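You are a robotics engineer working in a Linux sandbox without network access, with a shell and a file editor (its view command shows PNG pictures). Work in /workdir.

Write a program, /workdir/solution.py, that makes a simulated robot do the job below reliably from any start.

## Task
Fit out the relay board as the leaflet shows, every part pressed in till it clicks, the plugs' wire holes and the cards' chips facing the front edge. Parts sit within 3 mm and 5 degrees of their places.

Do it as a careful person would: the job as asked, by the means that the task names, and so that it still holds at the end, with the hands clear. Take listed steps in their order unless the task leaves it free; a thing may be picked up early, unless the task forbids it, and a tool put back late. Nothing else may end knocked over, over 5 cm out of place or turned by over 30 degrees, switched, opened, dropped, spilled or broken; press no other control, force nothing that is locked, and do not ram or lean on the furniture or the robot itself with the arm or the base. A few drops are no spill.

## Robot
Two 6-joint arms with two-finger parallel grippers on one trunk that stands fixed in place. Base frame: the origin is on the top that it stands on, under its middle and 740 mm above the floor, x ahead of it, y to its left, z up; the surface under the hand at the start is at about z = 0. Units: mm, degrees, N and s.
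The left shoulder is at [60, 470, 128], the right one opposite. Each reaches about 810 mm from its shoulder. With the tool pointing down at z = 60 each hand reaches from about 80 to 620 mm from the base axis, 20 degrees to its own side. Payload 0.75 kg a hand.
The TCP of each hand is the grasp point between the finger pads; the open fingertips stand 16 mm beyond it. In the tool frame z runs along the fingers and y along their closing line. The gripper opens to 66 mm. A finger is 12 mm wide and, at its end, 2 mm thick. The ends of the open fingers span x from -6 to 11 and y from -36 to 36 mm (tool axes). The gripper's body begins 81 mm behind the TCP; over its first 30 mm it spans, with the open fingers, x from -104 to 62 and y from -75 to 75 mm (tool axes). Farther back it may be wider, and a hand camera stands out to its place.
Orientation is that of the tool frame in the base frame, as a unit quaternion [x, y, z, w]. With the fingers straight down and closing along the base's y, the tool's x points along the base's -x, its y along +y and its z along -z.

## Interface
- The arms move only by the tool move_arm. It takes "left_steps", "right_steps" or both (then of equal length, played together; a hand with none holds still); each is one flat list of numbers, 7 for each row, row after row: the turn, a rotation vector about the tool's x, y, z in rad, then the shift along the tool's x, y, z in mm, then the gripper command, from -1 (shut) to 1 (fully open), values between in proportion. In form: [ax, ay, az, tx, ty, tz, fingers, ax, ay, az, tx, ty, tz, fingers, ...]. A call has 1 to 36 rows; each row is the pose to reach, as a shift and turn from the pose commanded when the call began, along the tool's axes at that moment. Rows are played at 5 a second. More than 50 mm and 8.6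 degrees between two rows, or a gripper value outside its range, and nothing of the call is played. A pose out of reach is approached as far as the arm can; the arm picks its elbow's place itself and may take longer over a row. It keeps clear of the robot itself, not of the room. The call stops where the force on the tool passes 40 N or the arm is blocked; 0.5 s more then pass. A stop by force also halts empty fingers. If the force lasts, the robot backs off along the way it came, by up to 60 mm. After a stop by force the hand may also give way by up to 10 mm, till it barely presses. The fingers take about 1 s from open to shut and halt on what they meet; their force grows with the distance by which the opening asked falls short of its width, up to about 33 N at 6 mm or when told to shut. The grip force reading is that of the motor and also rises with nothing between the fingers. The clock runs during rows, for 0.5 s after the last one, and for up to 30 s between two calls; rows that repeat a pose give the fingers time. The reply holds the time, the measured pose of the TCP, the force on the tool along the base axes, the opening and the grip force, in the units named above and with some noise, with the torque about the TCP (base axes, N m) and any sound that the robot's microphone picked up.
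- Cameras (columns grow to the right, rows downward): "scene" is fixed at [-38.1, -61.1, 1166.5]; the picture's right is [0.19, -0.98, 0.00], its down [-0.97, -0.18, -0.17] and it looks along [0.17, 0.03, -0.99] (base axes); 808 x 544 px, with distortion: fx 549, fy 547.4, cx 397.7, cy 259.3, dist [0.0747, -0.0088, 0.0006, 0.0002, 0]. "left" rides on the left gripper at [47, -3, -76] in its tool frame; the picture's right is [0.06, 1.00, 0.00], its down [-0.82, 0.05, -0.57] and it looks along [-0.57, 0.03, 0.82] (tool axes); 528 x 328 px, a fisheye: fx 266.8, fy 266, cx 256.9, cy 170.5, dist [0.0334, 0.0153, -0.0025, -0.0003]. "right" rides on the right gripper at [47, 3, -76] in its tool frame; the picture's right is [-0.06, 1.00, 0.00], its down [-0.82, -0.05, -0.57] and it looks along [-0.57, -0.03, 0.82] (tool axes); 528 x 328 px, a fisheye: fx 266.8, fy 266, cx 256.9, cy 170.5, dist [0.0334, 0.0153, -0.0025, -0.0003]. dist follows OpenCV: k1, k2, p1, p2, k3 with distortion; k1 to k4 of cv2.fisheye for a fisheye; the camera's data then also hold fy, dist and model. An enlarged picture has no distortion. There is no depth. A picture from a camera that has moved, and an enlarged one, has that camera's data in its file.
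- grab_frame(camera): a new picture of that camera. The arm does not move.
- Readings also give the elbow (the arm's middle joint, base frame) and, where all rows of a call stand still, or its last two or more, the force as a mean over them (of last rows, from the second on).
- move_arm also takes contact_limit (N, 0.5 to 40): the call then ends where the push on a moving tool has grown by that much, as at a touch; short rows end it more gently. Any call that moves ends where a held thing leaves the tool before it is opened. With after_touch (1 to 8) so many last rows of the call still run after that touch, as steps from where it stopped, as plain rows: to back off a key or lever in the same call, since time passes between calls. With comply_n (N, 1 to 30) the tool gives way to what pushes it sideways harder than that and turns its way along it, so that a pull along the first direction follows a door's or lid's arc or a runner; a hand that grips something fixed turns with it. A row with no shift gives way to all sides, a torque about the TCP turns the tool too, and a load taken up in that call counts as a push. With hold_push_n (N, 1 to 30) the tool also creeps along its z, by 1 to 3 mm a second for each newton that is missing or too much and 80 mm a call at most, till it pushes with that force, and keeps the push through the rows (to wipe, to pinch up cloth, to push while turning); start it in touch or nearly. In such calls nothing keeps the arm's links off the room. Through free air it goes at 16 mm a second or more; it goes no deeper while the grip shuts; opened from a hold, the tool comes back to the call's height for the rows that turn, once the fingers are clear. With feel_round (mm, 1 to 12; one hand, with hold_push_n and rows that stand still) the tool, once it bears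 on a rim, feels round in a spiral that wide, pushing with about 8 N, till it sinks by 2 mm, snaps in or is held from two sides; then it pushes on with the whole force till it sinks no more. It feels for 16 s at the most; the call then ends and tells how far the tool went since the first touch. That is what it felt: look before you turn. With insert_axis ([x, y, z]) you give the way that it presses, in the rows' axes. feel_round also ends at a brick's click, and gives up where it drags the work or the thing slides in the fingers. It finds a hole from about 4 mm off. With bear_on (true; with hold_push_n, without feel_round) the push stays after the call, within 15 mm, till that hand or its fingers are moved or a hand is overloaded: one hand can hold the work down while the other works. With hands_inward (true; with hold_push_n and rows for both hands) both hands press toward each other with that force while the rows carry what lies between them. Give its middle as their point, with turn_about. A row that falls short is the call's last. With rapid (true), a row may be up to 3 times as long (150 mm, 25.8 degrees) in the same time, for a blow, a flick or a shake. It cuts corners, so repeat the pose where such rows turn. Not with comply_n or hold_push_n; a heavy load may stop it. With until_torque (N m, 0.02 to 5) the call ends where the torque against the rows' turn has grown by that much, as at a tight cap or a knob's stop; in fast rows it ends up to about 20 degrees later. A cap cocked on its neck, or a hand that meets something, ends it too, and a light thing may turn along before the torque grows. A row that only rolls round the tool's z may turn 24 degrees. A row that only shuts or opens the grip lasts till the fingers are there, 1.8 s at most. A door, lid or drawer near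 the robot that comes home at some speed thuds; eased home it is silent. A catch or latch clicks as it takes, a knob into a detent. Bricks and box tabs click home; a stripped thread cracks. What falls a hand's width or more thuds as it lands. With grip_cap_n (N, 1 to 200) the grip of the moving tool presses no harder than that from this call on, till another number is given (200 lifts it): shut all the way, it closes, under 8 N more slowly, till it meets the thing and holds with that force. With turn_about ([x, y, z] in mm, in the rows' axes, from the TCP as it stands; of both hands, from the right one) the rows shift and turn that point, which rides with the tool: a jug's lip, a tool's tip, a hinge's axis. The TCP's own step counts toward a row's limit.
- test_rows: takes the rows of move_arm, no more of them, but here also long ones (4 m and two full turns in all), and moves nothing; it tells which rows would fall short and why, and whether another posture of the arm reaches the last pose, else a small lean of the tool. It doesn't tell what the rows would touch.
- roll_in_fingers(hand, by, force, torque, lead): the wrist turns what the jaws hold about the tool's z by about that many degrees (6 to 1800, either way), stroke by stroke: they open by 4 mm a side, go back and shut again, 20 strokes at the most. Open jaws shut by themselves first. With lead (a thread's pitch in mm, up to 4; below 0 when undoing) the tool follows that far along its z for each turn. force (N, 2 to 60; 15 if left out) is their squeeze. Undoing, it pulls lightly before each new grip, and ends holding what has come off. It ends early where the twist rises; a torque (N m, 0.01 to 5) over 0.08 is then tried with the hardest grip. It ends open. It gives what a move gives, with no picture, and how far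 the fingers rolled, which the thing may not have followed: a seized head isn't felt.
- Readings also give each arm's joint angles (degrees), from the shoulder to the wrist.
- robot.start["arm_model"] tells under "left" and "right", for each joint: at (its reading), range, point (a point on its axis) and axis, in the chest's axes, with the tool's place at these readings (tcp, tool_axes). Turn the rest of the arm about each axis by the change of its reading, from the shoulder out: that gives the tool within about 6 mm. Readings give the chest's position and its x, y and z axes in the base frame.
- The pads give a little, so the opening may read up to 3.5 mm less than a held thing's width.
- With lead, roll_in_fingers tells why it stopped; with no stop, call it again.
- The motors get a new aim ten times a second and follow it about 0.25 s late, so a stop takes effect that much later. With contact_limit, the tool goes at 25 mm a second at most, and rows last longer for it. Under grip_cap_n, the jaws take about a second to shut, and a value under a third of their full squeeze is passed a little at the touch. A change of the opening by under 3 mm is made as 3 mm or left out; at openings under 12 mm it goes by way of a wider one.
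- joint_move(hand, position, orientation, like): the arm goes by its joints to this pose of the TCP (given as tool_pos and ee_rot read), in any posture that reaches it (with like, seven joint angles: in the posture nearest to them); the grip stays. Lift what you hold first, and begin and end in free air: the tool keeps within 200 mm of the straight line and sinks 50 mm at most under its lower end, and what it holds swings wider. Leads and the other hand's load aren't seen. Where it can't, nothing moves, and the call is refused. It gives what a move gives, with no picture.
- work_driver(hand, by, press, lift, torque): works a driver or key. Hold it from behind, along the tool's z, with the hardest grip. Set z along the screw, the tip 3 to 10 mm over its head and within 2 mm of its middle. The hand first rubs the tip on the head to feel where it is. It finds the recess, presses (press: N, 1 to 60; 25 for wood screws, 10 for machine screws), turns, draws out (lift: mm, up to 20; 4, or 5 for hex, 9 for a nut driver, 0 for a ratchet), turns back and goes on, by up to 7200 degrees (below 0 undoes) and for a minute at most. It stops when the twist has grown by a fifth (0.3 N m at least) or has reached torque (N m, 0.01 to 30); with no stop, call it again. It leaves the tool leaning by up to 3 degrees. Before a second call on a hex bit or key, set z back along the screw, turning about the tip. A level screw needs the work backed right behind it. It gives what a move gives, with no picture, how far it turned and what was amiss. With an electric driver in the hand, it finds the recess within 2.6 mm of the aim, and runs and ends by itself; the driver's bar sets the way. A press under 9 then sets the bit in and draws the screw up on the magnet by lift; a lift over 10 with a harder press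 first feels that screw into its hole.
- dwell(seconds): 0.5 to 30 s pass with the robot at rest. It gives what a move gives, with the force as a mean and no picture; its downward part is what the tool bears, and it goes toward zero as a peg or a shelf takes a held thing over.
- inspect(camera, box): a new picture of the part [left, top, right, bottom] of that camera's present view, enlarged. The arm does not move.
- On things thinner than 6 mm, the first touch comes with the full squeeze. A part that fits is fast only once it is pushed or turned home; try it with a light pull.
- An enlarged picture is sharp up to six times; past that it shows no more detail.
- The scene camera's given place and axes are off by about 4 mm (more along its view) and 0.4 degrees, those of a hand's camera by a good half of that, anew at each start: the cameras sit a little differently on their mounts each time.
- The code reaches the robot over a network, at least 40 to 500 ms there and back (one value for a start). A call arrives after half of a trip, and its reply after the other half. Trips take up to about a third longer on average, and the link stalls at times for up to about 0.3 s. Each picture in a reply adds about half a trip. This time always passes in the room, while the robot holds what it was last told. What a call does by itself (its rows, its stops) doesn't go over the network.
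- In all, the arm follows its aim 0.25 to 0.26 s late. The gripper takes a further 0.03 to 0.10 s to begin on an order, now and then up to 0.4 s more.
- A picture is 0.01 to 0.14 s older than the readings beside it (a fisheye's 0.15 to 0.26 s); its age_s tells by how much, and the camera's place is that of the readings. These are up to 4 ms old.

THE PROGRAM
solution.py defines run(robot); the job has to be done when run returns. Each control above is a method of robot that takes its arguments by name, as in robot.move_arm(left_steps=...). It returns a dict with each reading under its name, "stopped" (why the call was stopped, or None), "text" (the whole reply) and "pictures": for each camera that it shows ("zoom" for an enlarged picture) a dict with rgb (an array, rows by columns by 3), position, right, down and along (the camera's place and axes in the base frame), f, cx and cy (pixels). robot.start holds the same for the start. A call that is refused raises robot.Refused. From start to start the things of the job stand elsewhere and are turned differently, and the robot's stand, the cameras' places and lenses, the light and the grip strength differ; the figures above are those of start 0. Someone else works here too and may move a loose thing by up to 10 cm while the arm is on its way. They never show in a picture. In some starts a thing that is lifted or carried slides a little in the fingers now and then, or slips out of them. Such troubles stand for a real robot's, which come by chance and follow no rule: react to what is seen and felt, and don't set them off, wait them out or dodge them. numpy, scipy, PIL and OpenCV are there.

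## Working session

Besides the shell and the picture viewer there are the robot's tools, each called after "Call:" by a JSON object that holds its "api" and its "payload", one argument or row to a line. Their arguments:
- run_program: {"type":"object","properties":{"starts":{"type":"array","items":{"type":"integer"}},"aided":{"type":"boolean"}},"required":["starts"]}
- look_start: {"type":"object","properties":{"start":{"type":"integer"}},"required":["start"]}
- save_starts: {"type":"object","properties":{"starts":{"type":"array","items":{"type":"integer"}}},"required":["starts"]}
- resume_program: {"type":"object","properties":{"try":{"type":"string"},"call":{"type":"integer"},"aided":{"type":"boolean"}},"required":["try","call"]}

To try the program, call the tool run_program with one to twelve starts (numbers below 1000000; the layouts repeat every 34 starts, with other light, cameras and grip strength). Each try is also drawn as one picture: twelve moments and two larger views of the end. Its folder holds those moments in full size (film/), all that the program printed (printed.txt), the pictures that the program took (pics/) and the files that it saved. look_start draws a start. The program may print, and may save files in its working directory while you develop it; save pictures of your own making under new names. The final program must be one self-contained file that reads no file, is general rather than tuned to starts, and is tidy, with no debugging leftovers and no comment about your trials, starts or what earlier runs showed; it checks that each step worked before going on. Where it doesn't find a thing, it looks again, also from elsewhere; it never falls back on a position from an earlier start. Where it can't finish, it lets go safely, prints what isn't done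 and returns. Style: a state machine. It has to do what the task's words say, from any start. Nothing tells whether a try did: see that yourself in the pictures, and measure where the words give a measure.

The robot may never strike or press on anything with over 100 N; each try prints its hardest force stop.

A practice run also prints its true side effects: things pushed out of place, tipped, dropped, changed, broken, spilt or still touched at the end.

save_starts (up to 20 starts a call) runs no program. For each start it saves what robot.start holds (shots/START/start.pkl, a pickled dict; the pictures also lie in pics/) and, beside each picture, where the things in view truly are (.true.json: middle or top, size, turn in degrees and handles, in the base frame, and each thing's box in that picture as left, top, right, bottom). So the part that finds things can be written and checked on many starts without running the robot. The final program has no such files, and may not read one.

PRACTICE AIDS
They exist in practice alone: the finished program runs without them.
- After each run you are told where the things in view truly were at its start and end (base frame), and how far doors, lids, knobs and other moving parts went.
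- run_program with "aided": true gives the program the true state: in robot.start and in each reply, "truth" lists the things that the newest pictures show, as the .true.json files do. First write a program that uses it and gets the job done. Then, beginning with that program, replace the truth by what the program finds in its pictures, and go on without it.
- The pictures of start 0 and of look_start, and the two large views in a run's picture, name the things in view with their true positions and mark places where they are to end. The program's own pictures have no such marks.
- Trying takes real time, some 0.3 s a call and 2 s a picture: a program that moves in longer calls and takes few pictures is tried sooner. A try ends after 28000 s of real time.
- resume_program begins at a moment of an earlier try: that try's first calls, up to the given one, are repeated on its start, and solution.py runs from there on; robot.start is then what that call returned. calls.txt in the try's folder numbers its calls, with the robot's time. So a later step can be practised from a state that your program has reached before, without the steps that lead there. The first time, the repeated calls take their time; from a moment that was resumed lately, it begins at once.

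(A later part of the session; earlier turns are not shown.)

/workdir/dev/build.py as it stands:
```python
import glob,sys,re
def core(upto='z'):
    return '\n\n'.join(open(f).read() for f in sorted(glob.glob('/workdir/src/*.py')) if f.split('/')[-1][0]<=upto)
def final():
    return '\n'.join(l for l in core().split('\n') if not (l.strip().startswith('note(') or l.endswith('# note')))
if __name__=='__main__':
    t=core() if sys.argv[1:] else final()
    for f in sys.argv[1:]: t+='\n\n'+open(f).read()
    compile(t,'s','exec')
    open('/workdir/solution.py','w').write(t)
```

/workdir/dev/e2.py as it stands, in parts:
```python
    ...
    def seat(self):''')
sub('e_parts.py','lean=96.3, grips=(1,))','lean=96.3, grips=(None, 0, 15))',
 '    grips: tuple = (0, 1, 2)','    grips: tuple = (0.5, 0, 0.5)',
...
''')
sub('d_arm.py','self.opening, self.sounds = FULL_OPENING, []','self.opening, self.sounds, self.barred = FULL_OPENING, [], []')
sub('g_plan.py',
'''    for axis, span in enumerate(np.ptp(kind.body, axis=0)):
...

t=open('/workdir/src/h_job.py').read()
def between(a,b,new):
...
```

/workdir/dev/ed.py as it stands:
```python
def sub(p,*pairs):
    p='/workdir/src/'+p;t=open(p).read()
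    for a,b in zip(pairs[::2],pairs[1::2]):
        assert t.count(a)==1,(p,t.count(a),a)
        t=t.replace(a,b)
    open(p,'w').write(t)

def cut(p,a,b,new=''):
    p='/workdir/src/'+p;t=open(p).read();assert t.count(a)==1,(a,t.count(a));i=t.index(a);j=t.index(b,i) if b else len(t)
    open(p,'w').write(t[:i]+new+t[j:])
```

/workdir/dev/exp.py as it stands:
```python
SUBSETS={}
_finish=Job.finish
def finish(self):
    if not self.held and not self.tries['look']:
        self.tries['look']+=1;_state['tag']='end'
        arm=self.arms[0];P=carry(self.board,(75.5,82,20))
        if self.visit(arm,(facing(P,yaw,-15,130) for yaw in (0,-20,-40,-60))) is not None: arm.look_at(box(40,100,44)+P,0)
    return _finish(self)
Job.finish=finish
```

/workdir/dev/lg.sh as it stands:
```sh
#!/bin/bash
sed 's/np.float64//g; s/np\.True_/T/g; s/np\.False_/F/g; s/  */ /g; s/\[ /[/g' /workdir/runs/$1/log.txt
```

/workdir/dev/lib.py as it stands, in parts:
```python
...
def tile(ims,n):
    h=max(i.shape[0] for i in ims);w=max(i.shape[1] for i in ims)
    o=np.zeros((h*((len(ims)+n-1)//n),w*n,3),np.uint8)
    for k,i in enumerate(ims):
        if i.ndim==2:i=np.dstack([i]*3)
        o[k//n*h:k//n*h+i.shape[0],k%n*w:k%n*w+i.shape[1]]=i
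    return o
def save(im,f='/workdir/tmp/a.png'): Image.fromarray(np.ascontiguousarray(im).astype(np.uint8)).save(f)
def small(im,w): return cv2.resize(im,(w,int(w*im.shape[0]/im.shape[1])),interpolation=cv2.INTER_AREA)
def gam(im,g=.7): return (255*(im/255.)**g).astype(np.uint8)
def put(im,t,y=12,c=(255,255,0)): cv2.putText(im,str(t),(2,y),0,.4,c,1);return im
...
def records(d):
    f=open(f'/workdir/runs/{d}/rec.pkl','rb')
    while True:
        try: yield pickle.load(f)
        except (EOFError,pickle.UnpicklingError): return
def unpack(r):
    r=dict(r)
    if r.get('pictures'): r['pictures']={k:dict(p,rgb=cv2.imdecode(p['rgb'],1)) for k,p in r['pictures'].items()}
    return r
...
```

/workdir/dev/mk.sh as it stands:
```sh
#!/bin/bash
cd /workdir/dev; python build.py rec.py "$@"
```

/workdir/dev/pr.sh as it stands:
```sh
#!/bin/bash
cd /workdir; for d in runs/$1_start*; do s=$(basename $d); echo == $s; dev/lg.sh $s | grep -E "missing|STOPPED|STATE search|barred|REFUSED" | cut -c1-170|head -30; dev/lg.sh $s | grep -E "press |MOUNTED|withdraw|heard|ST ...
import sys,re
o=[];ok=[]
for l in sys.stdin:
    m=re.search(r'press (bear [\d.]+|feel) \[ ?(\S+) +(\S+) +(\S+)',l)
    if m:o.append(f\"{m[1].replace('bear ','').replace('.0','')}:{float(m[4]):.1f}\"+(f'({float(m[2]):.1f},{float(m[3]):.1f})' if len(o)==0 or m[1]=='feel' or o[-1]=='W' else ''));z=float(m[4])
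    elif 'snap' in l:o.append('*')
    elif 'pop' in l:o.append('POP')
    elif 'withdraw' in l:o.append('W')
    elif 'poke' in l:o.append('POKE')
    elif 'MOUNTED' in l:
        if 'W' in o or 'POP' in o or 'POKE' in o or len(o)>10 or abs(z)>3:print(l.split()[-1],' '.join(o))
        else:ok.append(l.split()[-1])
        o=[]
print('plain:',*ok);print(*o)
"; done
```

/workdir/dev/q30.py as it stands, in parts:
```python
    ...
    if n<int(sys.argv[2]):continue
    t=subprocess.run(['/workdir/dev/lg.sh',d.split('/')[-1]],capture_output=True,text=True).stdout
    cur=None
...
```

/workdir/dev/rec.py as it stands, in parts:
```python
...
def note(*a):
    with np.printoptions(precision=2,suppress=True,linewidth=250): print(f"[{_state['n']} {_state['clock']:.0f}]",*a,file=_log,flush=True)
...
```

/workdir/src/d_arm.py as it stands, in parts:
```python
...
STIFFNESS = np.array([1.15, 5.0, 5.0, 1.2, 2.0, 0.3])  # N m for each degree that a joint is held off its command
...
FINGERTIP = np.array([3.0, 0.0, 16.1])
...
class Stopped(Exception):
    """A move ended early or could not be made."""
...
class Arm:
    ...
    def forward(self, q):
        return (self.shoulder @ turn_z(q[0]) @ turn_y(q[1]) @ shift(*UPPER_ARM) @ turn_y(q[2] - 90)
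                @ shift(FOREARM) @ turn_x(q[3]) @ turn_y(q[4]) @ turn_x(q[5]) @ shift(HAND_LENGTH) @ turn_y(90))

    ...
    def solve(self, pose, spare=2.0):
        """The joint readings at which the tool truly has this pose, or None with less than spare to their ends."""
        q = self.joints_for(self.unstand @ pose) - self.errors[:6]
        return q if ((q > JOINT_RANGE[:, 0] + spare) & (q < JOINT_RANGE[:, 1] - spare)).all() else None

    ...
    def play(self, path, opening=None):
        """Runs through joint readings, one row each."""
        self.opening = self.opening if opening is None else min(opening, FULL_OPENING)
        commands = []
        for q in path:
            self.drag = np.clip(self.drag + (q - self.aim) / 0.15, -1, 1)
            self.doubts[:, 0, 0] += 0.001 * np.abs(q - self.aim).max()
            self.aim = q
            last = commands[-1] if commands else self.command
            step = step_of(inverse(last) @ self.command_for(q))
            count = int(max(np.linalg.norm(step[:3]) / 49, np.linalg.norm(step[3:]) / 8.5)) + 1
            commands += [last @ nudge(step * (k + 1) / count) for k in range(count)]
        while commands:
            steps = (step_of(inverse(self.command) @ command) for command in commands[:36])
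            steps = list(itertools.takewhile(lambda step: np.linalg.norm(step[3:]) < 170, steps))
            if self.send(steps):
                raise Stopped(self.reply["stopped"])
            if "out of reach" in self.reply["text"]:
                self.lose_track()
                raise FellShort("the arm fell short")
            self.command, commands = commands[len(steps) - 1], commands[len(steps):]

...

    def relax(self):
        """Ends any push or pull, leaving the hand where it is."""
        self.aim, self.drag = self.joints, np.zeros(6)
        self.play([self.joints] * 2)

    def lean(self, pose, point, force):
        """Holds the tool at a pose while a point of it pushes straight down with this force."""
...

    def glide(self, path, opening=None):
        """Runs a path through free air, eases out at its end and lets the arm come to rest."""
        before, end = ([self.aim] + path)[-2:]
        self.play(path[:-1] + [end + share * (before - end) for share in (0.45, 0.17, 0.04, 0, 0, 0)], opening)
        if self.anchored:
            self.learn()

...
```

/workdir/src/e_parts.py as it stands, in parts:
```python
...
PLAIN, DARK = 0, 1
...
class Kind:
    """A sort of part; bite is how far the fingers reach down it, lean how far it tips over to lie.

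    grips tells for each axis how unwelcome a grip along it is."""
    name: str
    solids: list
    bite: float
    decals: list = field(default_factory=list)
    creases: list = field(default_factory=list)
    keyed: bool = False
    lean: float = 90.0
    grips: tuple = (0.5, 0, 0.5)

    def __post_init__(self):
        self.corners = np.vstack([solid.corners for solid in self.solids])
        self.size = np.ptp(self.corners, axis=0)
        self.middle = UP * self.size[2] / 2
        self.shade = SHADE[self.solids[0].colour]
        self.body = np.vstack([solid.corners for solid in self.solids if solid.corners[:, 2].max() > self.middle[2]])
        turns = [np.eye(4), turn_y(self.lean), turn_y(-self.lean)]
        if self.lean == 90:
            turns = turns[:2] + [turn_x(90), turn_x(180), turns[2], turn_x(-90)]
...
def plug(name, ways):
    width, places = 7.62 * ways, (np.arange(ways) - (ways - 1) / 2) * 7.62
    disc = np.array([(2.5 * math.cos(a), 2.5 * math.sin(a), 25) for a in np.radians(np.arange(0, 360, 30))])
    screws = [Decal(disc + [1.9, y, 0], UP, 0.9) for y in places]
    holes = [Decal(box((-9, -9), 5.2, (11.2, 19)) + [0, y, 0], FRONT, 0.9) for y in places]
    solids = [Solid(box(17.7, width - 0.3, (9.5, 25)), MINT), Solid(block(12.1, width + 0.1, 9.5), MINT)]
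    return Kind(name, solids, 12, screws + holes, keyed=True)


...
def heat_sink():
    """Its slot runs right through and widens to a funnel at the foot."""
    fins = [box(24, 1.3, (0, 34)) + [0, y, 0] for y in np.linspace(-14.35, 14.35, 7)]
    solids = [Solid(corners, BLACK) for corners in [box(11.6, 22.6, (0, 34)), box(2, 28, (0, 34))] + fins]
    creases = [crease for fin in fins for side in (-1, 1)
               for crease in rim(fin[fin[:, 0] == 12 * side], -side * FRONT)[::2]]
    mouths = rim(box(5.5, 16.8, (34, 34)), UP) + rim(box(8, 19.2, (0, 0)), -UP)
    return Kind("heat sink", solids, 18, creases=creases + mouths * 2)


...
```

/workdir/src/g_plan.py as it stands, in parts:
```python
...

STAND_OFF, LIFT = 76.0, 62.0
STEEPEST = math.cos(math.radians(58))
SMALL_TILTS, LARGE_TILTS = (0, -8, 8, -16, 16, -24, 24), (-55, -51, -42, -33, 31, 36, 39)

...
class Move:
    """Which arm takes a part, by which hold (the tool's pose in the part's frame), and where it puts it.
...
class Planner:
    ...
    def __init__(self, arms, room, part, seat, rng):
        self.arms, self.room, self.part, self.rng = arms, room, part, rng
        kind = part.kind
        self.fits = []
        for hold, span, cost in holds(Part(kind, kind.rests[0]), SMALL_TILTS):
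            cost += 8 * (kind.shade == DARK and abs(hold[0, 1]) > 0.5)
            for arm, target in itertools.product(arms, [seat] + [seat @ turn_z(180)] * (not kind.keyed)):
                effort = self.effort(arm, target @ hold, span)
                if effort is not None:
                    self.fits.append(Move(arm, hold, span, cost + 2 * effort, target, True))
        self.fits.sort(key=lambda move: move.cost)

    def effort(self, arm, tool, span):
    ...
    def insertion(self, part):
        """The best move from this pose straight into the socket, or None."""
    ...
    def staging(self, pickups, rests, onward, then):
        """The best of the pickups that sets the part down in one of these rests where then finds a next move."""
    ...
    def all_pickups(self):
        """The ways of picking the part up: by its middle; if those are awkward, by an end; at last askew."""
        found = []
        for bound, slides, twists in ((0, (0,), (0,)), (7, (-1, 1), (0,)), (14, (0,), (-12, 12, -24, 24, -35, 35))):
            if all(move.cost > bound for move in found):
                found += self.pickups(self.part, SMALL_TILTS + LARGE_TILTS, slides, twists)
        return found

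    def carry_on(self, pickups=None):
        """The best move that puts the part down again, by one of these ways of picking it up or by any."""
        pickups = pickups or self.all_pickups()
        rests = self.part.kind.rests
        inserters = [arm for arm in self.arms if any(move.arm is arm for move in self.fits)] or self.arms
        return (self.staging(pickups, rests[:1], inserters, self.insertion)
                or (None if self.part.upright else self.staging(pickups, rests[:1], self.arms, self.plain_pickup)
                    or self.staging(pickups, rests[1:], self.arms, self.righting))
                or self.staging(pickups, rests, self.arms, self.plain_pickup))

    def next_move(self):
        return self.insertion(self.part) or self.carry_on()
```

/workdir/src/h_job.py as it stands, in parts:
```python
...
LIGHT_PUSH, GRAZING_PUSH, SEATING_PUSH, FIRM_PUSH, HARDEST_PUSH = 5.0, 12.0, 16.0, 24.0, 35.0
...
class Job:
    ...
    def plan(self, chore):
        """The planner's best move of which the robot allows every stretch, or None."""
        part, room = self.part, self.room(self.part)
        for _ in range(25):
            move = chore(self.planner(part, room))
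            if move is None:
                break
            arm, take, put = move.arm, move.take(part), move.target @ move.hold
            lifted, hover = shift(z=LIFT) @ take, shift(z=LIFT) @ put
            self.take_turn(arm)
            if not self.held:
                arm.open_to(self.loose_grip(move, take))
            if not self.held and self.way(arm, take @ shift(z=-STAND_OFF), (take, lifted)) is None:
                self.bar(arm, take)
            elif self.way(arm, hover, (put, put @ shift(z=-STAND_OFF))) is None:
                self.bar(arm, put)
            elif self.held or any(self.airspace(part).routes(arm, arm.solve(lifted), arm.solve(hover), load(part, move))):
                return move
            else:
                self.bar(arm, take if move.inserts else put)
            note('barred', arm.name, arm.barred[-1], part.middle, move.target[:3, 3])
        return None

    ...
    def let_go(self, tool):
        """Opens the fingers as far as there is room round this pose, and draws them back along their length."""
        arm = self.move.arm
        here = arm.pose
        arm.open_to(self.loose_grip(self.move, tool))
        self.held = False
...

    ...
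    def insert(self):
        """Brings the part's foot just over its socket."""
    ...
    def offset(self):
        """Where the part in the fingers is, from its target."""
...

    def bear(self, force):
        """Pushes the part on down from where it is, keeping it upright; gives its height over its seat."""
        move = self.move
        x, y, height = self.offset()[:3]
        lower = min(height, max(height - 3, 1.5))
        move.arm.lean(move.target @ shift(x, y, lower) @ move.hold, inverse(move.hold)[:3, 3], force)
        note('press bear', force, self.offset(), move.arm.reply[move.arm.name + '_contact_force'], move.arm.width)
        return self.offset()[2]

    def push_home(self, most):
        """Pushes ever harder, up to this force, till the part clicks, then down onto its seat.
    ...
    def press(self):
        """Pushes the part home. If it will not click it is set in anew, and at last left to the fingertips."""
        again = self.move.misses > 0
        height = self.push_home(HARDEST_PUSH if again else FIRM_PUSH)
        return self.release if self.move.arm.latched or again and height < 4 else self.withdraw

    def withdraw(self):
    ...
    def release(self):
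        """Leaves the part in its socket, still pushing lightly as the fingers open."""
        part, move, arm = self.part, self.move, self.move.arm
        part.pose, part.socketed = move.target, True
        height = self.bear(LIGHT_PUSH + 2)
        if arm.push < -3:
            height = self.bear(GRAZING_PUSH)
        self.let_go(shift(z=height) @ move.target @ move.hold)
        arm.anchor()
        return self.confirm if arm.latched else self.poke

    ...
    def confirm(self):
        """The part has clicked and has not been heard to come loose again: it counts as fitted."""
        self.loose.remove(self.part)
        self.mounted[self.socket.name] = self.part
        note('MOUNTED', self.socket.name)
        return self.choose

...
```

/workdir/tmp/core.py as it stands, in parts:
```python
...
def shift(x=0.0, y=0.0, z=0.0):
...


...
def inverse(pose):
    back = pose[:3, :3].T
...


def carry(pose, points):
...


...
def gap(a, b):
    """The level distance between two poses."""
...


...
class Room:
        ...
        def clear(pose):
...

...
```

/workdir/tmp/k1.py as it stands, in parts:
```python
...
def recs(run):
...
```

```bash
cd /workdir/dev; cat > /workdir/tmp/e1.py <<'E'
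import sys;sys.path.insert(0,'/workdir/dev')
from ed import *
sub('e_parts.py',
'''    grips tells for each axis how unwelcome a grip along it is."""''',
'''    grips tells for each axis how unwelcome a grip along it is. Some parts go in straight only if held by_ends."""''',
'''    grips: tuple = (0.5, 0, 0.5)
''','''    grips: tuple = (0.5, 0, 0.5)
    by_ends: bool = False
''',
'screws + holes, keyed=True)','screws + holes, keyed=True, by_ends=ways > 3)',
'creases=creases + mouths * 2)','creases=creases + mouths * 2, by_ends=True)')
sub('g_plan.py',
'''STAND_OFF, LIFT = 76.0, 62.0
''','''STAND_OFF, LIFT = 76.0, 62.0
EASY_REACH, DETOUR_COST = 580.0, 5.0
''',
'''            cost += 8 * (kind.shade == DARK and abs(hold[0, 1]) > 0.5)
''','''            cost += 10 * (kind.by_ends and abs(hold[0, 1]) > 0.5)
''',
'''                    self.fits.append(Move(arm, hold, span, cost + 2 * effort, target, True))
        self.fits.sort(key=lambda move: move.cost)
''','''                    far = max(gap(target, arm.shoulder) - EASY_REACH, 0) / 6
                    self.fits.append(Move(arm, hold, span, cost + 2 * effort + far, target, True))
        self.fits.sort(key=lambda move: move.cost)
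        good = {move.arm for move in self.fits if move.cost < self.fits[0].cost + DETOUR_COST}
        self.inserters = [arm for arm in arms if arm in good] or arms
''',
'''        inserters = [arm for arm in self.arms if any(move.arm is arm for move in self.fits)] or self.arms
        return (self.staging(pickups, rests[:1], inserters, self.insertion)''',
'''        return (self.staging(pickups, rests[:1], self.inserters, self.insertion)''',
'''        return self.insertion(self.part) or self.carry_on()
''','''        """The move into the socket, or one that sets the part down where it can be taken much better."""
        direct = self.insertion(self.part)
        if direct is None or direct.cost < self.fits[0].cost + DETOUR_COST:
            return direct or self.carry_on()
        staged = self.staging(self.all_pickups(), self.part.kind.rests[:1], self.inserters, self.insertion)
        return staged if staged is not None and staged.cost + DETOUR_COST < direct.cost else direct
''')
sub('d_arm.py',
'''            if "out of reach" in self.reply["text"]:
''','''            shortfalls = re.findall(r"short by ([\\d.]+) mm and ([\\d.]+) degrees", self.reply["text"])
            if any(float(distance) > 1 or float(angle) > 5 for distance, angle in shortfalls):
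''')
cut('d_arm.py','    def relax(self):','    def glide(','''    def aim_to_push(self, pose, point, force):
        """The aim that holds the tool at a pose while a point of it pushes straight down with this force."""
        q = self.solve(pose, -5)
        if q is None:
            raise Stopped("out of reach")
        heights = np.array([carry(self.forward(q + turn), point)[2] for turn in (np.zeros(6), *np.eye(6) * 0.01)])
        levers = (heights[0] - heights[1:]) / math.radians(0.01) / 1000
        return q + force * levers / STIFFNESS

    def relax(self, force=0.0):
        """Leaves the hand where it is, with no more push than the joints' friction can hold."""
        self.aim, self.drag = self.aim_to_push(self.pose, FINGERTIP, force), np.zeros(6)
        self.play([self.aim] * 3)

''')
sub('h_job.py',
'''        move.arm.lean(move.target @ shift(x, y, lower) @ move.hold, inverse(move.hold)[:3, 3], force)
''','''        tool = move.target @ shift(x, y, lower) @ move.hold
        move.arm.play([move.arm.aim_to_push(tool, inverse(move.hold)[:3, 3], force)] * 4)
''',
'''        """Pushes the part home. If it will not click it is set in anew, and at last left to the fingertips."""
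        again = self.move.misses > 0
        height = self.push_home(HARDEST_PUSH if again else FIRM_PUSH)
        return self.release if self.move.arm.latched or again and height < 4 else self.withdraw
''','''        """Pushes the part home. One that jams well inside its socket is left to the fingertips."""
        height = self.push_home(FIRM_PUSH)
        return self.release if self.move.arm.latched or height < 4.5 else self.withdraw
''',
'''        height = self.bear(LIGHT_PUSH + 2)
        if arm.push < -3:
            height = self.bear(GRAZING_PUSH)
        self.let_go(shift(z=height) @ move.target @ move.hold)
''','''        arm.relax(LIGHT_PUSH + 2)
        note('press bear', 0, self.offset(), arm.reply[arm.name + '_contact_force'], arm.width)
        self.let_go(shift(z=self.offset()[2]) @ move.target @ move.hold)
''',
'''        self.loose.remove(self.part)
        self.mounted[self.socket.name] = self.part
''','''        self.move.arm.sounds.clear()
        self.loose.remove(self.part)
        self.mounted[self.socket.name] = self.part
''',
'''        if not self.held:
            return self.search if''','''        if not self.held and self.part.socketed and self.move.arm.latched:
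            return self.confirm
        if not self.held:
            return self.search if''')
E
python /workdir/tmp/e1.py && (python w14.py 17 19 21 2 & python w14.py 22 23 1 13; wait)
```

```text
17 23s llL rL L lL L L l*L8 R lL llL lL llL L rrL L16 R  [0, 0]
19 22s lL llL L16 L llL llL llL l*lL8 R lL lL lL llL lL rL8 llL R  [0, 0]
21 25s llL llR16 R L8 lR L lR rrR R llL llL lR llR R24 rR R rR  [0, 0]
2 21s rllL rL R8 L L L lL8 R rR rL llL lL llL rL rR16 R rrR  [0, 0]
22 31s llL llR R L8 lR L lR rrR R llL llL llR llR R rR rrR rR  [0, 0]
23 17s llL16 R L L L lL16 R R llL llL lL llL8 R16 rR R R16  [0, 0]
1 24s (green fuse)l*~24llL llL R L lL lL lL16 R rR lL lL llL llL8 llL rrR R R  [0, 0]
13 22s llL L L L L lL R R llL llL llL llL L24 rL rL R  [0, 0]
```

```bash
cd /workdir; grep -l -E "left the tool|no longer in the fingers|leaves|has left" runs/*/log.txt; for f in $(grep -l -E "left the tool|no longer in the fingers|has left" runs/01[6-9]*/log.txt runs/02*/log.txt); do r=$(basename $(dirname $f)); echo == $r; dev/lg.sh $r | grep -B9 -A12 -E "left the tool|no longer in the fingers|has left" | cut -c1-260 | head -40; done; grep -h STOPPED runs/01[6-9]*/log.txt runs/02*/log.txt | sed 's/^\[[0-9 ]*\]//' | cut -c1-120 | sort | uniq -c | sort -rn
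```

```text
runs/016_start114/log.txt
runs/017_start135/log.txt
== 016_start114
[552 761] STATE choose
[554 761] PLAN K3 next_move orange relay left False 3.7 [380. 440. 10.75] [360. 400. 0.] tilt [36, 54] 28.1
[554 761] STATE approach
[558 765] pre [(T, 1230, (0.59), (1.0)), (T, 1227, (0.51), (1.0)), (F, 1227, (0.66), (0.97))] [1.78 -2.89 0. ]
[558 765] STATE grasp
[560 770] at grasp [-0.33 -0.39 -0.33] 3.4
[561 772] width 27.0 28.1 30.7
[564 774] hold orange relay 0.98 [-0.79 0.04 -1.66] [0.23 2.03 0.04]
[564 774] STATE set_down
[566 780] TEXT stopped in row 25 (left hand): the held thing left the tool; the commanded pose is now the measured one
[566 780] STOPPED <run_path>.Stopped: stopped in row 25 (left hand): the held thing left the tool; the commanded pose is now the measured one
[566 780] STATE recover
[569 786] STATE search
[582 799] read [295.24 407.89 11. ] 0.89 [('orange relay', 1076, (0.77), (1.0)), ('orange relay', 1054, (0.76), (0.95))]
[586 806] read [294.44 408.91 14.05] 1.00 [('orange relay', 1244, (0.87), (0.99)), ('orange relay', 1243, (0.86), (0.99))]
[586 806] found orange relay [292.99 408.68 14.05] [-0.92 0.4 0. ] -23.628187939417902
[586 806] STATE choose
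[588 806] PLAN K3 next_move orange relay left False 4.0 [292.99 408.68 14.05] [351.31 425.33 14.05] tilt [0, 0] 21.5
[588 806] STATE approach
[591 815] pre [(T, 998, (0.96), (1.0)), (T, 997, (0.96), (1.0)), (F, 980, (0.86), (0.97))] [1.24 0.17 0. ]
[591 815] STATE grasp
[593 821] at grasp [-0.85 -0.34 -0.32] 4.0
[594 822] width 20.3 21.5 29.7
== 017_start135
[450 821] STATE confirm
[450 821] MOUNTED Q2
[450 821] STATE choose
[454 825] PLAN DC-DC next_move converter right True 0.7 [337.74 -203.65 9.5 ] [329.8 26.8 25.5] tilt [8, 8] 50.8
[454 825] STATE approach
[459 835] pre [(T, 1390, (1.0), 1.0), (T, 1389, (1.0), 1.0)] [0.32 -0.02 0. ]
[459 835] STATE grasp
[461 842] at grasp [0.22 -0.42 0.34] 3.8
[462 844] width 49.7 50.8 33.1
[463 847] TEXT stopped in row 7 (right hand): the held thing left the tool; the commanded pose is now the measured one
[463 847] STOPPED <run_path>.Stopped: stopped in row 7 (right hand): the held thing left the tool; the commanded pose is now the measured one
[463 847] STATE recover
[466 853] STATE search
[474 867] read [342.3 -207.48 11. ] 1.00 [('converter', 1487, (0.96), 1.0)]
[474 867] found converter [339.81 -205. 9.5 ] [0. 0. 1.] 109.19849320409908
[474 867] STATE choose
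[476 867] PLAN DC-DC next_move converter right True 0.7 [339.81 -205. 9.5 ] [329.8 26.8 25.5] tilt [8, 8] 50.8
[476 867] STATE approach
[480 876] pre [(T, 1395, (1.0), 1.0), (T, 1395, (1.0), 1.0)] [0.15 0.02 0. ]
[480 876] STATE grasp
[482 884] at grasp [0.28 -0.08 0.05] 3.5
[483 886] width 0.0 50.8 21.5
[483 886] STOPPED <run_path>.Stopped: the fingers did not meet the part
     27  STOPPED <run_path>.Stopped: the arm fell short
      8  STOPPED <run_path>.Stopped: the fingers did not meet the part
      7  STOPPED <run_path>.FellShort: the arm fell short
      2  STOPPED <run_path>.Stopped: out of reach
      1  STOPPED <run_path>.Stopped: stopped in row 7 (right hand): the held thing left the tool; the commanded pose is now the 
      1  STOPPED <run_path>.Stopped: stopped in row 25 (left hand): the held thing left the tool; the commanded pose is now the 
      1  STOPPED <run_path>.Stopped: stopped in row 1 (right hand): the force on the tool passed its limit at 46 N (the readings
      1  STOPPED <run_path>.Stopped: stopped in row 1 (left hand): the force on the tool passed its limit at 40 N (the readings 
      1  STOPPED <run_path>.Stopped: no clear way
```

```bash
cd /workdir; dev/mk.sh exp.py
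```

```text
(no output)
```

Call:
{"api": "run_program", "payload": {
  "starts": [162,163,165,166,167,168]
}}

```text
start 162: the program ran to its end; ended at 1659 s after 1047 calls; force stops 0; side effects: none; picture: runs/023_start162/film.png
truly, at the start (base frame, mm): blue relay middle [102.0, 224.0, 11.0], turned -22.0 degrees; orange relay middle [345.0, 293.0, 17.0], turned -112.0 degrees; orange relay middle [190.0, 329.0, 17.0], turned -120.0 degrees; blue relay middle [285.0, 313.0, 17.0], turned -84.0 degrees; pink fuse middle [340.0, 345.0, 7.0], turned -170.0 degrees; green fuse middle [204.0, 251.0, 7.0], turned -82.0 degrees; red fuse middle [374.0, 184.0, 7.0], turned 66.0 degrees; yellow fuse middle [260.0, 407.0, 7.0], turned -96.0 degrees; three-way terminal plug middle [218.0, -304.0, 13.0], turned -95.0 degrees; five-way terminal plug middle [297.0, -421.0, 9.0], turned 88.0 degrees; two-way terminal plug middle [85.0, -166.0, 8.0], turned -63.0 degrees; four-way terminal plug middle [47.0, -271.0, 13.0], turned -99.0 degrees; green control card middle [263.0, -223.0, 5.0], turned 28.0 degrees; blue network card middle [129.0, -331.0, 23.0], turned -83.0 degrees; silver converter middle [111.0, -92.0, 10.0], turned -116.0 degrees; heat sink middle [82.0, 28.0, 12.0], turned 30.0 degrees
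truly, at the end (base frame, mm): blue relay middle [282.0, -49.0, 43.0], turned -90.0 degrees; orange relay middle [282.0, 61.0, 43.0], turned 90.0 degrees; orange relay middle [282.0, 6.0, 43.0], turned 90.0 degrees; blue relay middle [282.0, 116.0, 43.0], turned -90.0 degrees; pink fuse middle [232.0, 116.0, 39.0], turned 90.0 degrees; green fuse middle [232.0, 61.0, 39.0], turned 90.0 degrees; red fuse middle [232.0, 6.0, 39.0], turned 90.0 degrees; yellow fuse middle [232.0, -49.0, 39.0], turned 90.0 degrees; three-way terminal plug middle [182.0, 116.0, 38.0], turned -90.0 degrees; five-way terminal plug middle [182.0, 61.0, 38.0], turned -90.0 degrees; two-way terminal plug middle [182.0, 6.0, 38.0], turned -90.0 degrees; four-way terminal plug middle [182.0, -49.0, 38.0], turned -90.0 degrees; green control card middle [313.0, -108.0, 49.0], turned -90.0 degrees; blue network card middle [238.0, -108.0, 49.0], turned -90.0 degrees; silver converter middle [333.0, -25.0, 35.0], turned 90.0 degrees; heat sink middle [333.0, 112.0, 41.0], turned 90.0 degrees
All parts are in.
cpu 84 clock 1658.5 calls 1047

start 163: the program ran to its end; ended at 1741 s after 1150 calls; force stops 0; side effects: none; picture: runs/023_start163/film.png
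truly, at the start (base frame, mm): blue relay middle [325.0, 99.0, 17.0], turned -82.0 degrees; orange relay middle [227.0, 208.0, 17.0], turned -84.0 degrees; orange relay middle [358.0, 176.0, 17.0], turned -75.0 degrees; blue relay middle [193.0, 328.0, 11.0], turned 160.0 degrees; pink fuse middle [225.0, 112.0, 7.0], turned 141.0 degrees; green fuse middle [310.0, 151.0, 7.0], turned -20.0 degrees; red fuse middle [308.0, 262.0, 7.0], turned 103.0 degrees; yellow fuse middle [481.0, 268.0, 7.0], turned -100.0 degrees; three-way terminal plug middle [87.0, -307.0, 13.0], turned -84.0 degrees; five-way terminal plug middle [206.0, -522.0, 9.0], turned 160.0 degrees; two-way terminal plug middle [202.0, -350.0, 13.0], turned -83.0 degrees; four-way terminal plug middle [347.0, -360.0, 13.0], turned -107.0 degrees; green control card middle [298.0, -331.0, 23.0], turned -73.0 degrees; blue network card middle [301.0, -435.0, 5.0], turned -37.0 degrees; silver converter middle [152.0, -254.0, 10.0], turned -159.0 degrees; heat sink middle [87.0, -79.0, 12.0], turned 147.0 degrees
truly, at the end (base frame, mm): blue relay middle [332.0, 16.0, 43.0], turned -91.0 degrees; orange relay middle [332.0, -94.0, 43.0], turned -90.0 degrees; orange relay middle [332.0, -39.0, 43.0], turned -90.0 degrees; blue relay middle [332.0, -149.0, 43.0], turned 90.0 degrees; pink fuse middle [282.0, 16.0, 39.0], turned 90.0 degrees; green fuse middle [282.0, -39.0, 39.0], turned -90.0 degrees; red fuse middle [282.0, -94.0, 39.0], turned 90.0 degrees; yellow fuse middle [282.0, -149.0, 39.0], turned 90.0 degrees; three-way terminal plug middle [232.0, 16.0, 38.0], turned -90.0 degrees; five-way terminal plug middle [232.0, -39.0, 38.0], turned -90.0 degrees; two-way terminal plug middle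 [232.0, -94.0, 38.0], turned -90.0 degrees; four-way terminal plug middle [232.0, -149.0, 38.0], turned -90.0 degrees; green control card middle [363.0, -208.0, 49.0], turned -90.0 degrees; blue network card middle [288.0, -208.0, 49.0], turned -90.0 degrees; silver converter middle [383.0, -125.0, 35.0], turned 90.0 degrees; heat sink middle [383.0, -48.0, 41.0], turned 90.0 degrees
All parts are in.
cpu 94 clock 1740.5 calls 1150

start 165: the program ran to its end; ended at 1707 s after 1111 calls; force stops 0; side effects: none; picture: runs/023_start165/film.png
truly, at the start (base frame, mm): blue relay middle [219.0, 144.0, 17.0], turned -67.0 degrees; orange relay middle [384.0, 125.0, 17.0], turned -71.0 degrees; orange relay middle [409.0, 198.0, 11.0], turned -94.0 degrees; blue relay middle [203.0, 288.0, 11.0], turned -2.0 degrees; pink fuse middle [305.0, 238.0, 7.0], turned -11.0 degrees; green fuse middle [202.0, 221.0, 7.0], turned -128.0 degrees; red fuse middle [145.0, 307.0, 7.0], turned 59.0 degrees; yellow fuse middle [80.0, 163.0, 7.0], turned -46.0 degrees; three-way terminal plug middle [164.0, -390.0, 13.0], turned -49.0 degrees; five-way terminal plug middle [365.0, -485.0, 9.0], turned -101.0 degrees; two-way terminal plug middle [160.0, -209.0, 8.0], turned -18.0 degrees; four-way terminal plug middle [311.0, -455.0, 13.0], turned -71.0 degrees; green control card middle [291.0, -377.0, 23.0], turned -69.0 degrees; blue network card middle [378.0, -347.0, 5.0], turned 151.0 degrees; silver converter middle [113.0, -302.0, 10.0], turned 109.0 degrees; heat sink middle [132.0, -5.0, 12.0], turned 147.0 degrees
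truly, at the end (base frame, mm): blue relay middle [332.0, 16.0, 43.0], turned -90.0 degrees; orange relay middle [332.0, -39.0, 43.0], turned -90.0 degrees; orange relay middle [332.0, -94.0, 43.0], turned 90.0 degrees; blue relay middle [332.0, -149.0, 43.0], turned 90.0 degrees; pink fuse middle [282.0, 16.0, 39.0], turned 89.0 degrees; green fuse middle [282.0, -39.0, 39.0], turned -91.0 degrees; red fuse middle [282.0, -94.0, 39.0], turned 90.0 degrees; yellow fuse middle [282.0, -149.0, 39.0], turned 90.0 degrees; three-way terminal plug middle [232.0, 16.0, 38.0], turned -90.0 degrees; five-way terminal plug middle [232.0, -39.0, 38.0], turned -90.0 degrees; two-way terminal plug middle [232.0, -94.0, 38.0], turned -90.0 degrees; four-way terminal plug middle [232.0, -149.0, 38.0], turned -90.0 degrees; green control card middle [363.0, -208.0, 49.0], turned -90.0 degrees; blue network card middle [288.0, -208.0, 49.0], turned -90.0 degrees; silver converter middle [383.0, -125.0, 35.0], turned 90.0 degrees; heat sink middle [383.0, 12.0, 41.0], turned 90.0 degrees
All parts are in.
cpu 86 clock 1706.8 calls 1111

start 166: the program ran to its end; ended at 2522 s after 1459 calls; force stops 0; side effects: none; picture: runs/023_start166/film.png
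truly, at the start (base frame, mm): blue relay middle [199.0, 209.0, 11.0], turned -87.0 degrees; orange relay middle [366.0, 295.0, 17.0], turned -135.0 degrees; orange relay middle [337.0, 235.0, 11.0], turned 118.0 degrees; blue relay middle [131.0, 345.0, 11.0], turned -157.0 degrees; pink fuse middle [200.0, 462.0, 7.0], turned -94.0 degrees; green fuse middle [273.0, 248.0, 7.0], turned -38.0 degrees; red fuse middle [67.0, 111.0, 7.0], turned 29.0 degrees; yellow fuse middle [158.0, 267.0, 7.0], turned -44.0 degrees; three-way terminal plug middle [198.0, -296.0, 13.0], turned -42.0 degrees; five-way terminal plug middle [65.0, -339.0, 9.0], turned -75.0 degrees; two-way terminal plug middle [300.0, -210.0, 8.0], turned -128.0 degrees; four-way terminal plug middle [276.0, -280.0, 9.0], turned 6.0 degrees; green control card middle [235.0, -225.0, 23.0], turned -63.0 degrees; blue network card middle [101.0, -197.0, 23.0], turned -87.0 degrees; silver converter middle [364.0, -220.0, 10.0], turned 100.0 degrees; heat sink middle [96.0, 211.0, 12.0], turned -166.0 degrees
truly, at the end (base frame, mm): blue relay middle [282.0, 116.0, 43.0], turned 90.0 degrees; orange relay middle [282.0, 61.0, 43.0], turned 91.0 degrees; orange relay middle [282.0, 6.0, 43.0], turned 90.0 degrees; blue relay middle [282.0, -49.0, 43.0], turned 90.0 degrees; pink fuse middle [135.0, 475.0, 7.0], turned -90.0 degrees; green fuse middle [232.0, 61.0, 39.0], turned 90.0 degrees; red fuse middle [232.0, 6.0, 39.0], turned 90.0 degrees; yellow fuse middle [232.0, -49.0, 39.0], turned 90.0 degrees; three-way terminal plug middle [182.0, 116.0, 38.0], turned -90.0 degrees; five-way terminal plug middle [182.0, 61.0, 38.0], turned -90.0 degrees; two-way terminal plug middle [182.0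, 6.0, 38.0], turned -90.0 degrees; four-way terminal plug middle [182.0, -49.0, 38.0], turned -90.0 degrees; green control card middle [313.0, -108.0, 49.0], turned -90.0 degrees; blue network card middle [238.0, -108.0, 49.0], turned -90.0 degrees; silver converter middle [333.0, -25.0, 35.0], turned 90.0 degrees; heat sink middle [333.0, 52.0, 41.0], turned 90.0 degrees
Not fitted: F1
cpu 125 clock 2521.2 calls 1459

start 167: the program ran to its end; ended at 1561 s after 1112 calls; force stops 0; side effects: none; picture: runs/023_start167/film.png
truly, at the start (base frame, mm): blue relay middle [166.0, 89.0, 17.0], turned -82.0 degrees; orange relay middle [359.0, 131.0, 11.0], turned -26.0 degrees; orange relay middle [244.0, 226.0, 11.0], turned -10.0 degrees; blue relay middle [322.0, 289.0, 11.0], turned -103.0 degrees; pink fuse middle [431.0, 173.0, 7.0], turned -78.0 degrees; green fuse middle [203.0, 135.0, 7.0], turned 106.0 degrees; red fuse middle [109.0, 306.0, 7.0], turned 25.0 degrees; yellow fuse middle [308.0, 180.0, 7.0], turned 91.0 degrees; three-way terminal plug middle [122.0, -245.0, 9.0], turned -117.0 degrees; five-way terminal plug middle [346.0, -497.0, 9.0], turned -86.0 degrees; two-way terminal plug middle [151.0, -322.0, 13.0], turned -82.0 degrees; four-way terminal plug middle [168.0, -367.0, 13.0], turned -138.0 degrees; green control card middle [319.0, -319.0, 23.0], turned -77.0 degrees; blue network card middle [364.0, -375.0, 23.0], turned -95.0 degrees; silver converter middle [63.0, -264.0, 10.0], turned -58.0 degrees; heat sink middle [16.0, 236.0, 12.0], turned 104.0 degrees
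truly, at the end (base frame, mm): blue relay middle [332.0, 16.0, 43.0], turned -90.0 degrees; orange relay middle [332.0, -94.0, 43.0], turned 90.0 degrees; orange relay middle [332.0, -39.0, 43.0], turned -90.0 degrees; blue relay middle [332.0, -149.0, 43.0], turned 90.0 degrees; pink fuse middle [282.0, 16.0, 39.0], turned 89.0 degrees; green fuse middle [282.0, -39.0, 39.0], turned -90.0 degrees; red fuse middle [282.0, -94.0, 39.0], turned 90.0 degrees; yellow fuse middle [282.0, -149.0, 39.0], turned 90.0 degrees; three-way terminal plug middle [232.0, 16.0, 38.0], turned -90.0 degrees; five-way terminal plug middle [232.0, -39.0, 38.0], turned -90.0 degrees; two-way terminal plug middle [232.0, -94.0, 38.0], turned -90.0 degrees; four-way terminal plug middle [232.0, -149.0, 38.0], turned -90.0 degrees; green control card middle [363.0, -208.0, 49.0], turned -90.0 degrees; blue network card middle [288.0, -208.0, 49.0], turned -90.0 degrees; silver converter middle [383.0, -125.0, 35.0], turned 90.0 degrees; heat sink middle [383.0, -48.0, 41.0], turned 90.0 degrees
All parts are in.
cpu 81 clock 1561.4 calls 1112

start 168: the program ran to its end; ended at 1841 s after 1108 calls; force stops 0; side effects: none; picture: runs/023_start168/film.png
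truly, at the start (base frame, mm): blue relay middle [275.0, 204.0, 11.0], turned -54.0 degrees; orange relay middle [339.0, 238.0, 17.0], turned -120.0 degrees; orange relay middle [244.0, 357.0, 11.0], turned -114.0 degrees; blue relay middle [230.0, 468.0, 11.0], turned -148.0 degrees; pink fuse middle [150.0, 184.0, 7.0], turned -138.0 degrees; green fuse middle [156.0, 248.0, 7.0], turned 44.0 degrees; red fuse middle [516.0, 349.0, 7.0], turned -119.0 degrees; yellow fuse middle [141.0, 17.0, 7.0], turned 69.0 degrees; three-way terminal plug middle [270.0, -262.0, 13.0], turned -61.0 degrees; five-way terminal plug middle [336.0, -469.0, 9.0], turned 116.0 degrees; two-way terminal plug middle [215.0, -242.0, 13.0], turned -46.0 degrees; four-way terminal plug middle [92.0, -189.0, 13.0], turned -73.0 degrees; green control card middle [316.0, -278.0, 23.0], turned -89.0 degrees; blue network card middle [353.0, -299.0, 23.0], turned -66.0 degrees; silver converter middle [136.0, -338.0, 10.0], turned -158.0 degrees; heat sink middle [262.0, 272.0, 12.0], turned -104.0 degrees
truly, at the end (base frame, mm): blue relay middle [332.0, 116.0, 43.0], turned 90.0 degrees; orange relay middle [332.0, 61.0, 43.0], turned 90.0 degrees; orange relay middle [332.0, 6.0, 43.0], turned 90.0 degrees; blue relay middle [332.0, -49.0, 43.0], turned -90.0 degrees; pink fuse middle [282.0, 116.0, 39.0], turned 89.0 degrees; green fuse middle [282.0, 61.0, 39.0], turned 90.0 degrees; red fuse middle [282.0, 6.0, 39.0], turned 90.0 degrees; yellow fuse middle [282.0, -49.0, 39.0], turned 90.0 degrees; three-way terminal plug middle [232.0, 116.0, 38.0], turned -90.0 degrees; five-way terminal plug middle [232.0, 61.0, 38.0], turned -90.0 degrees; two-way terminal plug middle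 [232.0, 6.0, 38.0], turned -90.0 degrees; four-way terminal plug middle [232.0, -49.0, 38.0], turned -90.0 degrees; green control card middle [363.0, -108.0, 49.0], turned -90.0 degrees; blue network card middle [288.0, -108.0, 49.0], turned -90.0 degrees; silver converter middle [383.0, -25.0, 35.0], turned 90.0 degrees; heat sink middle [383.0, 112.0, 41.0], turned 90.0 degrees
All parts are in.
cpu 90 clock 1840.7 calls 1108
```

```bash
cd /workdir; dev/pr.sh 023; dev/lg.sh 023_start166 | grep -n "pink" | cut -c1-220 | head -50
```

```text
== 023_start162
[228 335] missing []
plain: Q1 Q2 DC-DC K2 K3 K1 K4 CONTROL NETWORK F1 F2 F3 F4 X1 X2 X3 X4

== 023_start163
[256 339] missing []
[268 365] STOPPED <run_path>.Stopped: stopped in row 8 (left hand): the held thing left the tool; the commanded pose is now the measured one
[271 371] STATE search
plain: Q1 Q2 DC-DC K2 K3 K1 K4 CONTROL NETWORK F1 F2 F3 F4 X1 X2 X3 X4

== 023_start165
[258 336] missing []
plain: Q1 Q2 DC-DC K2 K3 K1 K4 CONTROL NETWORK F1 F2 F3 F4 X1 X2 X3 X4

== 023_start166
[277 478] missing []
[706 1242] STOPPED <run_path>.Stopped: the fingers did not meet the part
[709 1248] STATE search
[800 1377] missing ['pink fuse']
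[875 1489] missing ['pink fuse']
[949 1615] missing ['pink fuse']
[1024 1736] missing ['pink fuse']
plain: Q1 Q2 DC-DC K2 K3 K1 K4 CONTROL NETWORK F2 F3 F4 X1 X2 X3 X4

== 023_start167
[261 349] missing []
K2 5:1.4(0.7,-0.4) 7:1.3 11:1.3 15:1.2 19:1.2 23:1.1 0:1.4 POKE 7:1.3 7:1.3 11:1.2 * 15:0.6 16:0.5
plain: Q1 Q2 DC-DC K3 K1 K4 CONTROL NETWORK F1 F2 F3 F4 X1 X2 X3 X4

== 023_start168
[238 354] missing []
[353 533] barred right [53.25 -17.93 152.06 4.42 53.3 29.76] [137.4 -337.43 9.5 ] [382.72 -23.12 25.5 ]
[997 1629] STATE search
plain: Q1 Q2 DC-DC K2 K3 K1 K4 CONTROL NETWORK F1 F2 F3 F4 X1 X2 X3 X4

58:[226 367] read [201.16 463.13 11. ] 0.83 [('pink fuse', 496, (0.94), (0.91)), ('pink fuse', 478, (0.92), (0.88))]
59:[230 372] read [194.71 464.63 6.55] 0.67 [('pink fuse', 413, (0.99), (0.82)), ('pink fuse', 412, (0.99), (0.82))]
60:[235 385] read [194.71 464.63 6.55] 0.56 [('pink fuse', 572, (0.9), (0.95)), ('pink fuse', 572, (0.9), (0.95))]
61:[240 398] read [194.71 464.63 6.55] 0.51 [('pink fuse', 420, (0.71), (0.93)), ('pink fuse', 420, (0.71), (0.93))]
62:[245 411] read [194.71 464.63 6.55] 0.72 [('pink fuse', 558, (0.93), (0.95)), ('pink fuse', 556, (0.93), (0.94))]
63:[248 418] read [194.71 464.63 6.55] 0.60 [('pink fuse', 521, (0.85), (0.98)), ('pink fuse', 520, (0.85), (0.98))]
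64:[248 418] found pink fuse [194.71 464.63 6.55] [1. -0.06 0. ] 86.58473875756837
375:[699 1229] PLAN F1 next_move pink fuse left False 4.2 [194.71 464.63 6.55] [320. 460. 0.] tilt [36, 54] 16.1
386:[800 1377] missing ['pink fuse']
389:[875 1489] missing ['pink fuse']
392:[949 1615] missing ['pink fuse']
395:[1024 1736] missing ['pink fuse']
```

```bash
cd /workdir; dev/lg.sh 023_start166 | sed -n 373,392p | cut -c1-250; cat dev/z5.py; python tmp/k1.py 023_start166 700 710 | cut -c1-220; cd dev; python z5.py 023_start166 226 703 712 
```

```text
[694 1223] MOUNTED NETWORK
[694 1223] STATE choose
[699 1229] PLAN F1 next_move pink fuse left False 4.2 [194.71 464.63 6.55] [320. 460. 0.] tilt [36, 54] 16.1
[699 1229] STATE approach
[702 1233] pre [(T, 481, (0.95), (0.93)), (T, 481, (0.95), (0.93)), (F, 466, (0.98), (0.9))] [0.08 -0.12 0. ]
[702 1233] STATE grasp
[705 1241] at grasp [-0.67 -0.34 -0.1 ] 4.6
[706 1242] width 0.0 16.1 25.9
[706 1242] STOPPED <run_path>.Stopped: the fingers did not meet the part
[706 1242] STATE recover
[709 1248] STATE search
[724 1268] STATE choose
[724 1268] STATE take_stock
[800 1377] missing ['pink fuse']
[800 1377] STATE choose
[800 1377] STATE take_stock
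[875 1489] missing ['pink fuse']
[875 1489] STATE choose
[875 1489] STATE take_stock
[949 1615] missing ['pink fuse']
from lib import *
# usage: run n n n ... : shows pictures of these calls (nearest earlier picture)
d=sys.argv[1];N=list(map(int,sys.argv[2:]));ims=[];last=None
for e in records(d):
    if e['kind']=='call':
        if e['r'].get('pictures'):last=e
        if e['n'] in N:
            p=list(unpack(last['r'])['pictures'].values())[0]['rgb'];ims.append(put(gam(small(p,400)),last['n']))
        if e['n']>max(N):break
save(tile(ims,4))
700 test_rows {}
   first [ 0.3   7.45  1.06  4.46 -3.71 32.74 -0.15] last [ -0.82  37.41   4.09  21.44 -20.71 161.73  -0.15] 6
   T: every row is in reach
701 move_arm {}
   first [ 0.23  7.41  0.81  5.13 -4.08 34.19  1.  ] last [ -1.22  37.11   3.94  22.11 -20.24 163.16   1.  ] 11
    1233.4 [253.8, 458.9, 71.8] [0.2, -0.1, 4.1] 65.7 0.1 [3.8, 2.9, 0.0, 126.1, -0.5, 85.8, -0.5]
    play cmd [ -3.82   2.53 126.26   0.57  85.77   0.52] q [ -3.74   2.87 126.07   0.45  85.75   0.53]
702 inspect {}
   T: 5.29 times; it has an f, cx and cy of its own
703 move_arm {}
   first [ 0.17  0.15  0.31  1.45 -0.29 -1.66 -0.15] last [ 0.17  0.15  0.31  1.45 -0.29 -1.66 -0.15] 2
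    1235.4 [252.9, 458.6, 72.1] [0.8, 0.6, -0.7] 27.7 0.0 [3.8, 2.9, 0.0, 126.1, -0.5, 86.0, -0.9]
    play cmd [ -3.76   2.32 126.07   0.43  86.32   0.89] q [ -3.8    2.95 126.07   0.4   86.03   0.85]
704 move_arm {}
   first [-0.    0.01  0.02  0.19 -0.13  9.34 -0.15] last [-0.    0.03  0.07  0.59 -0.41 28.04 -0.15] 8
    1237.9 [236.4, 459.9, 51.4] [2.8, -0.9, 3.5] 27.7 0.1 [3.8, 3.1, 0.0, 131.1, -0.5, 80.7, -1.0]
    play cmd [ -3.8    2.88 131.11   0.41  80.75   0.89] q [ -3.81   3.15 131.03   0.47  80.75   1.02]
705 move_arm {}
   first [ 0.15 -0.08 -0.17 -0.33 -0.19  6.43 -0.15] last [ 0.17 -0.05 -0.11  0.61 -0.63 47.73 -0.15] 9
    1240.6 [209.4, 461.6, 12.8] [1.6, 0.1, 4.6] 27.7 0.1 [3.7, 5.7, 0.0, 138.6, -0.4, 70.5, -0.9]
    play cmd [ -3.73   5.39 138.9    0.29  70.41   0.8 ] q [ -3.67   5.68 138.68   0.36  70.46   0.79]
706 move_arm {}
   first [ 0.  0.  0.  0.  0.  0. -1.] last [ 0.  0.  0.  0.  0.  0. -1.] 3
    1242.5 [208.9, 461.6, 12.7] [2.3, -0.1, 2.9] 0.0 25.9 [3.7, 5.7, 0.0, 138.7, -0.4, 70.5, -0.9]
    play cmd [ -3.73   5.39 138.9    0.29  70.41   0.8 ] q [ -3.67   5.72 138.74   0.35  70.49   0.79]
707 move_arm {}
   first [ 0.    0.    0.    0.    0.    0.   -0.27] last [ 0.    0.    0.    0.    0.    0.   -0.27] 2
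    1244.3 [208.8, 461.7, 12.2] [0.6, -1.1, 3.3] 24.1 0.0 [3.7, 5.8, 0.0, 138.8, -0.4, 70.5, -0.9]
    play cmd [ -3.73   5.39 138.9    0.29  70.41   0.8 ] q [ -3.65   5.88 138.72   0.36  70.44   0.81]
708 move_arm {}
   first [ -0.02  -1.14  -0.01   1.81   0.19 -15.61  -0.27] last [ -0.02  -1.14  -0.02  31.59   0.46 -56.55  -0.27] 11
    1247.4 [211.1, 461.7, 73.2] [0.1, -0.2, -6.6] 24.1 0.0 [3.6, -4.3, 0.0, 134.7, -0.3, 84.4, -1.1]
    play cmd [ -3.58  -5.27 134.08   0.36  84.75   0.98] q [ -3.57  -4.29 134.68   0.32  84.43   1.11]
709 joint_move {}
    1248.5 [211.4, 461.8, 73.9] [3.9, -0.5, -3.5] 24.1 0.1 [3.6, -4.4, 0.0, 134.7, -0.3, 84.4, -1.1]
710 test_rows {}
   first [  0.22  -5.02  -0.66  15.47   0.28 -24.83  -0.27] last [   1.07  -29.81   -3.5    74.87    2.42 -146.06   -0.27] 5
   T: every row is in reach
```

```bash
cd /workdir/dev; python - <<'E'
from lib import *
ims=[]
for e in records('023_start166'):
    if e['kind']=='call' and e['r'].get('pictures') and 700<=e['n']<=725:
        p=list(unpack(e['r'])['pictures'].values())[0]['rgb'];ims.append(put(gam(small(p,528)),e['n']))
    if e.get('n',0)>725:break
save(tile(ims,3))
E
```

```text
(no output)
```

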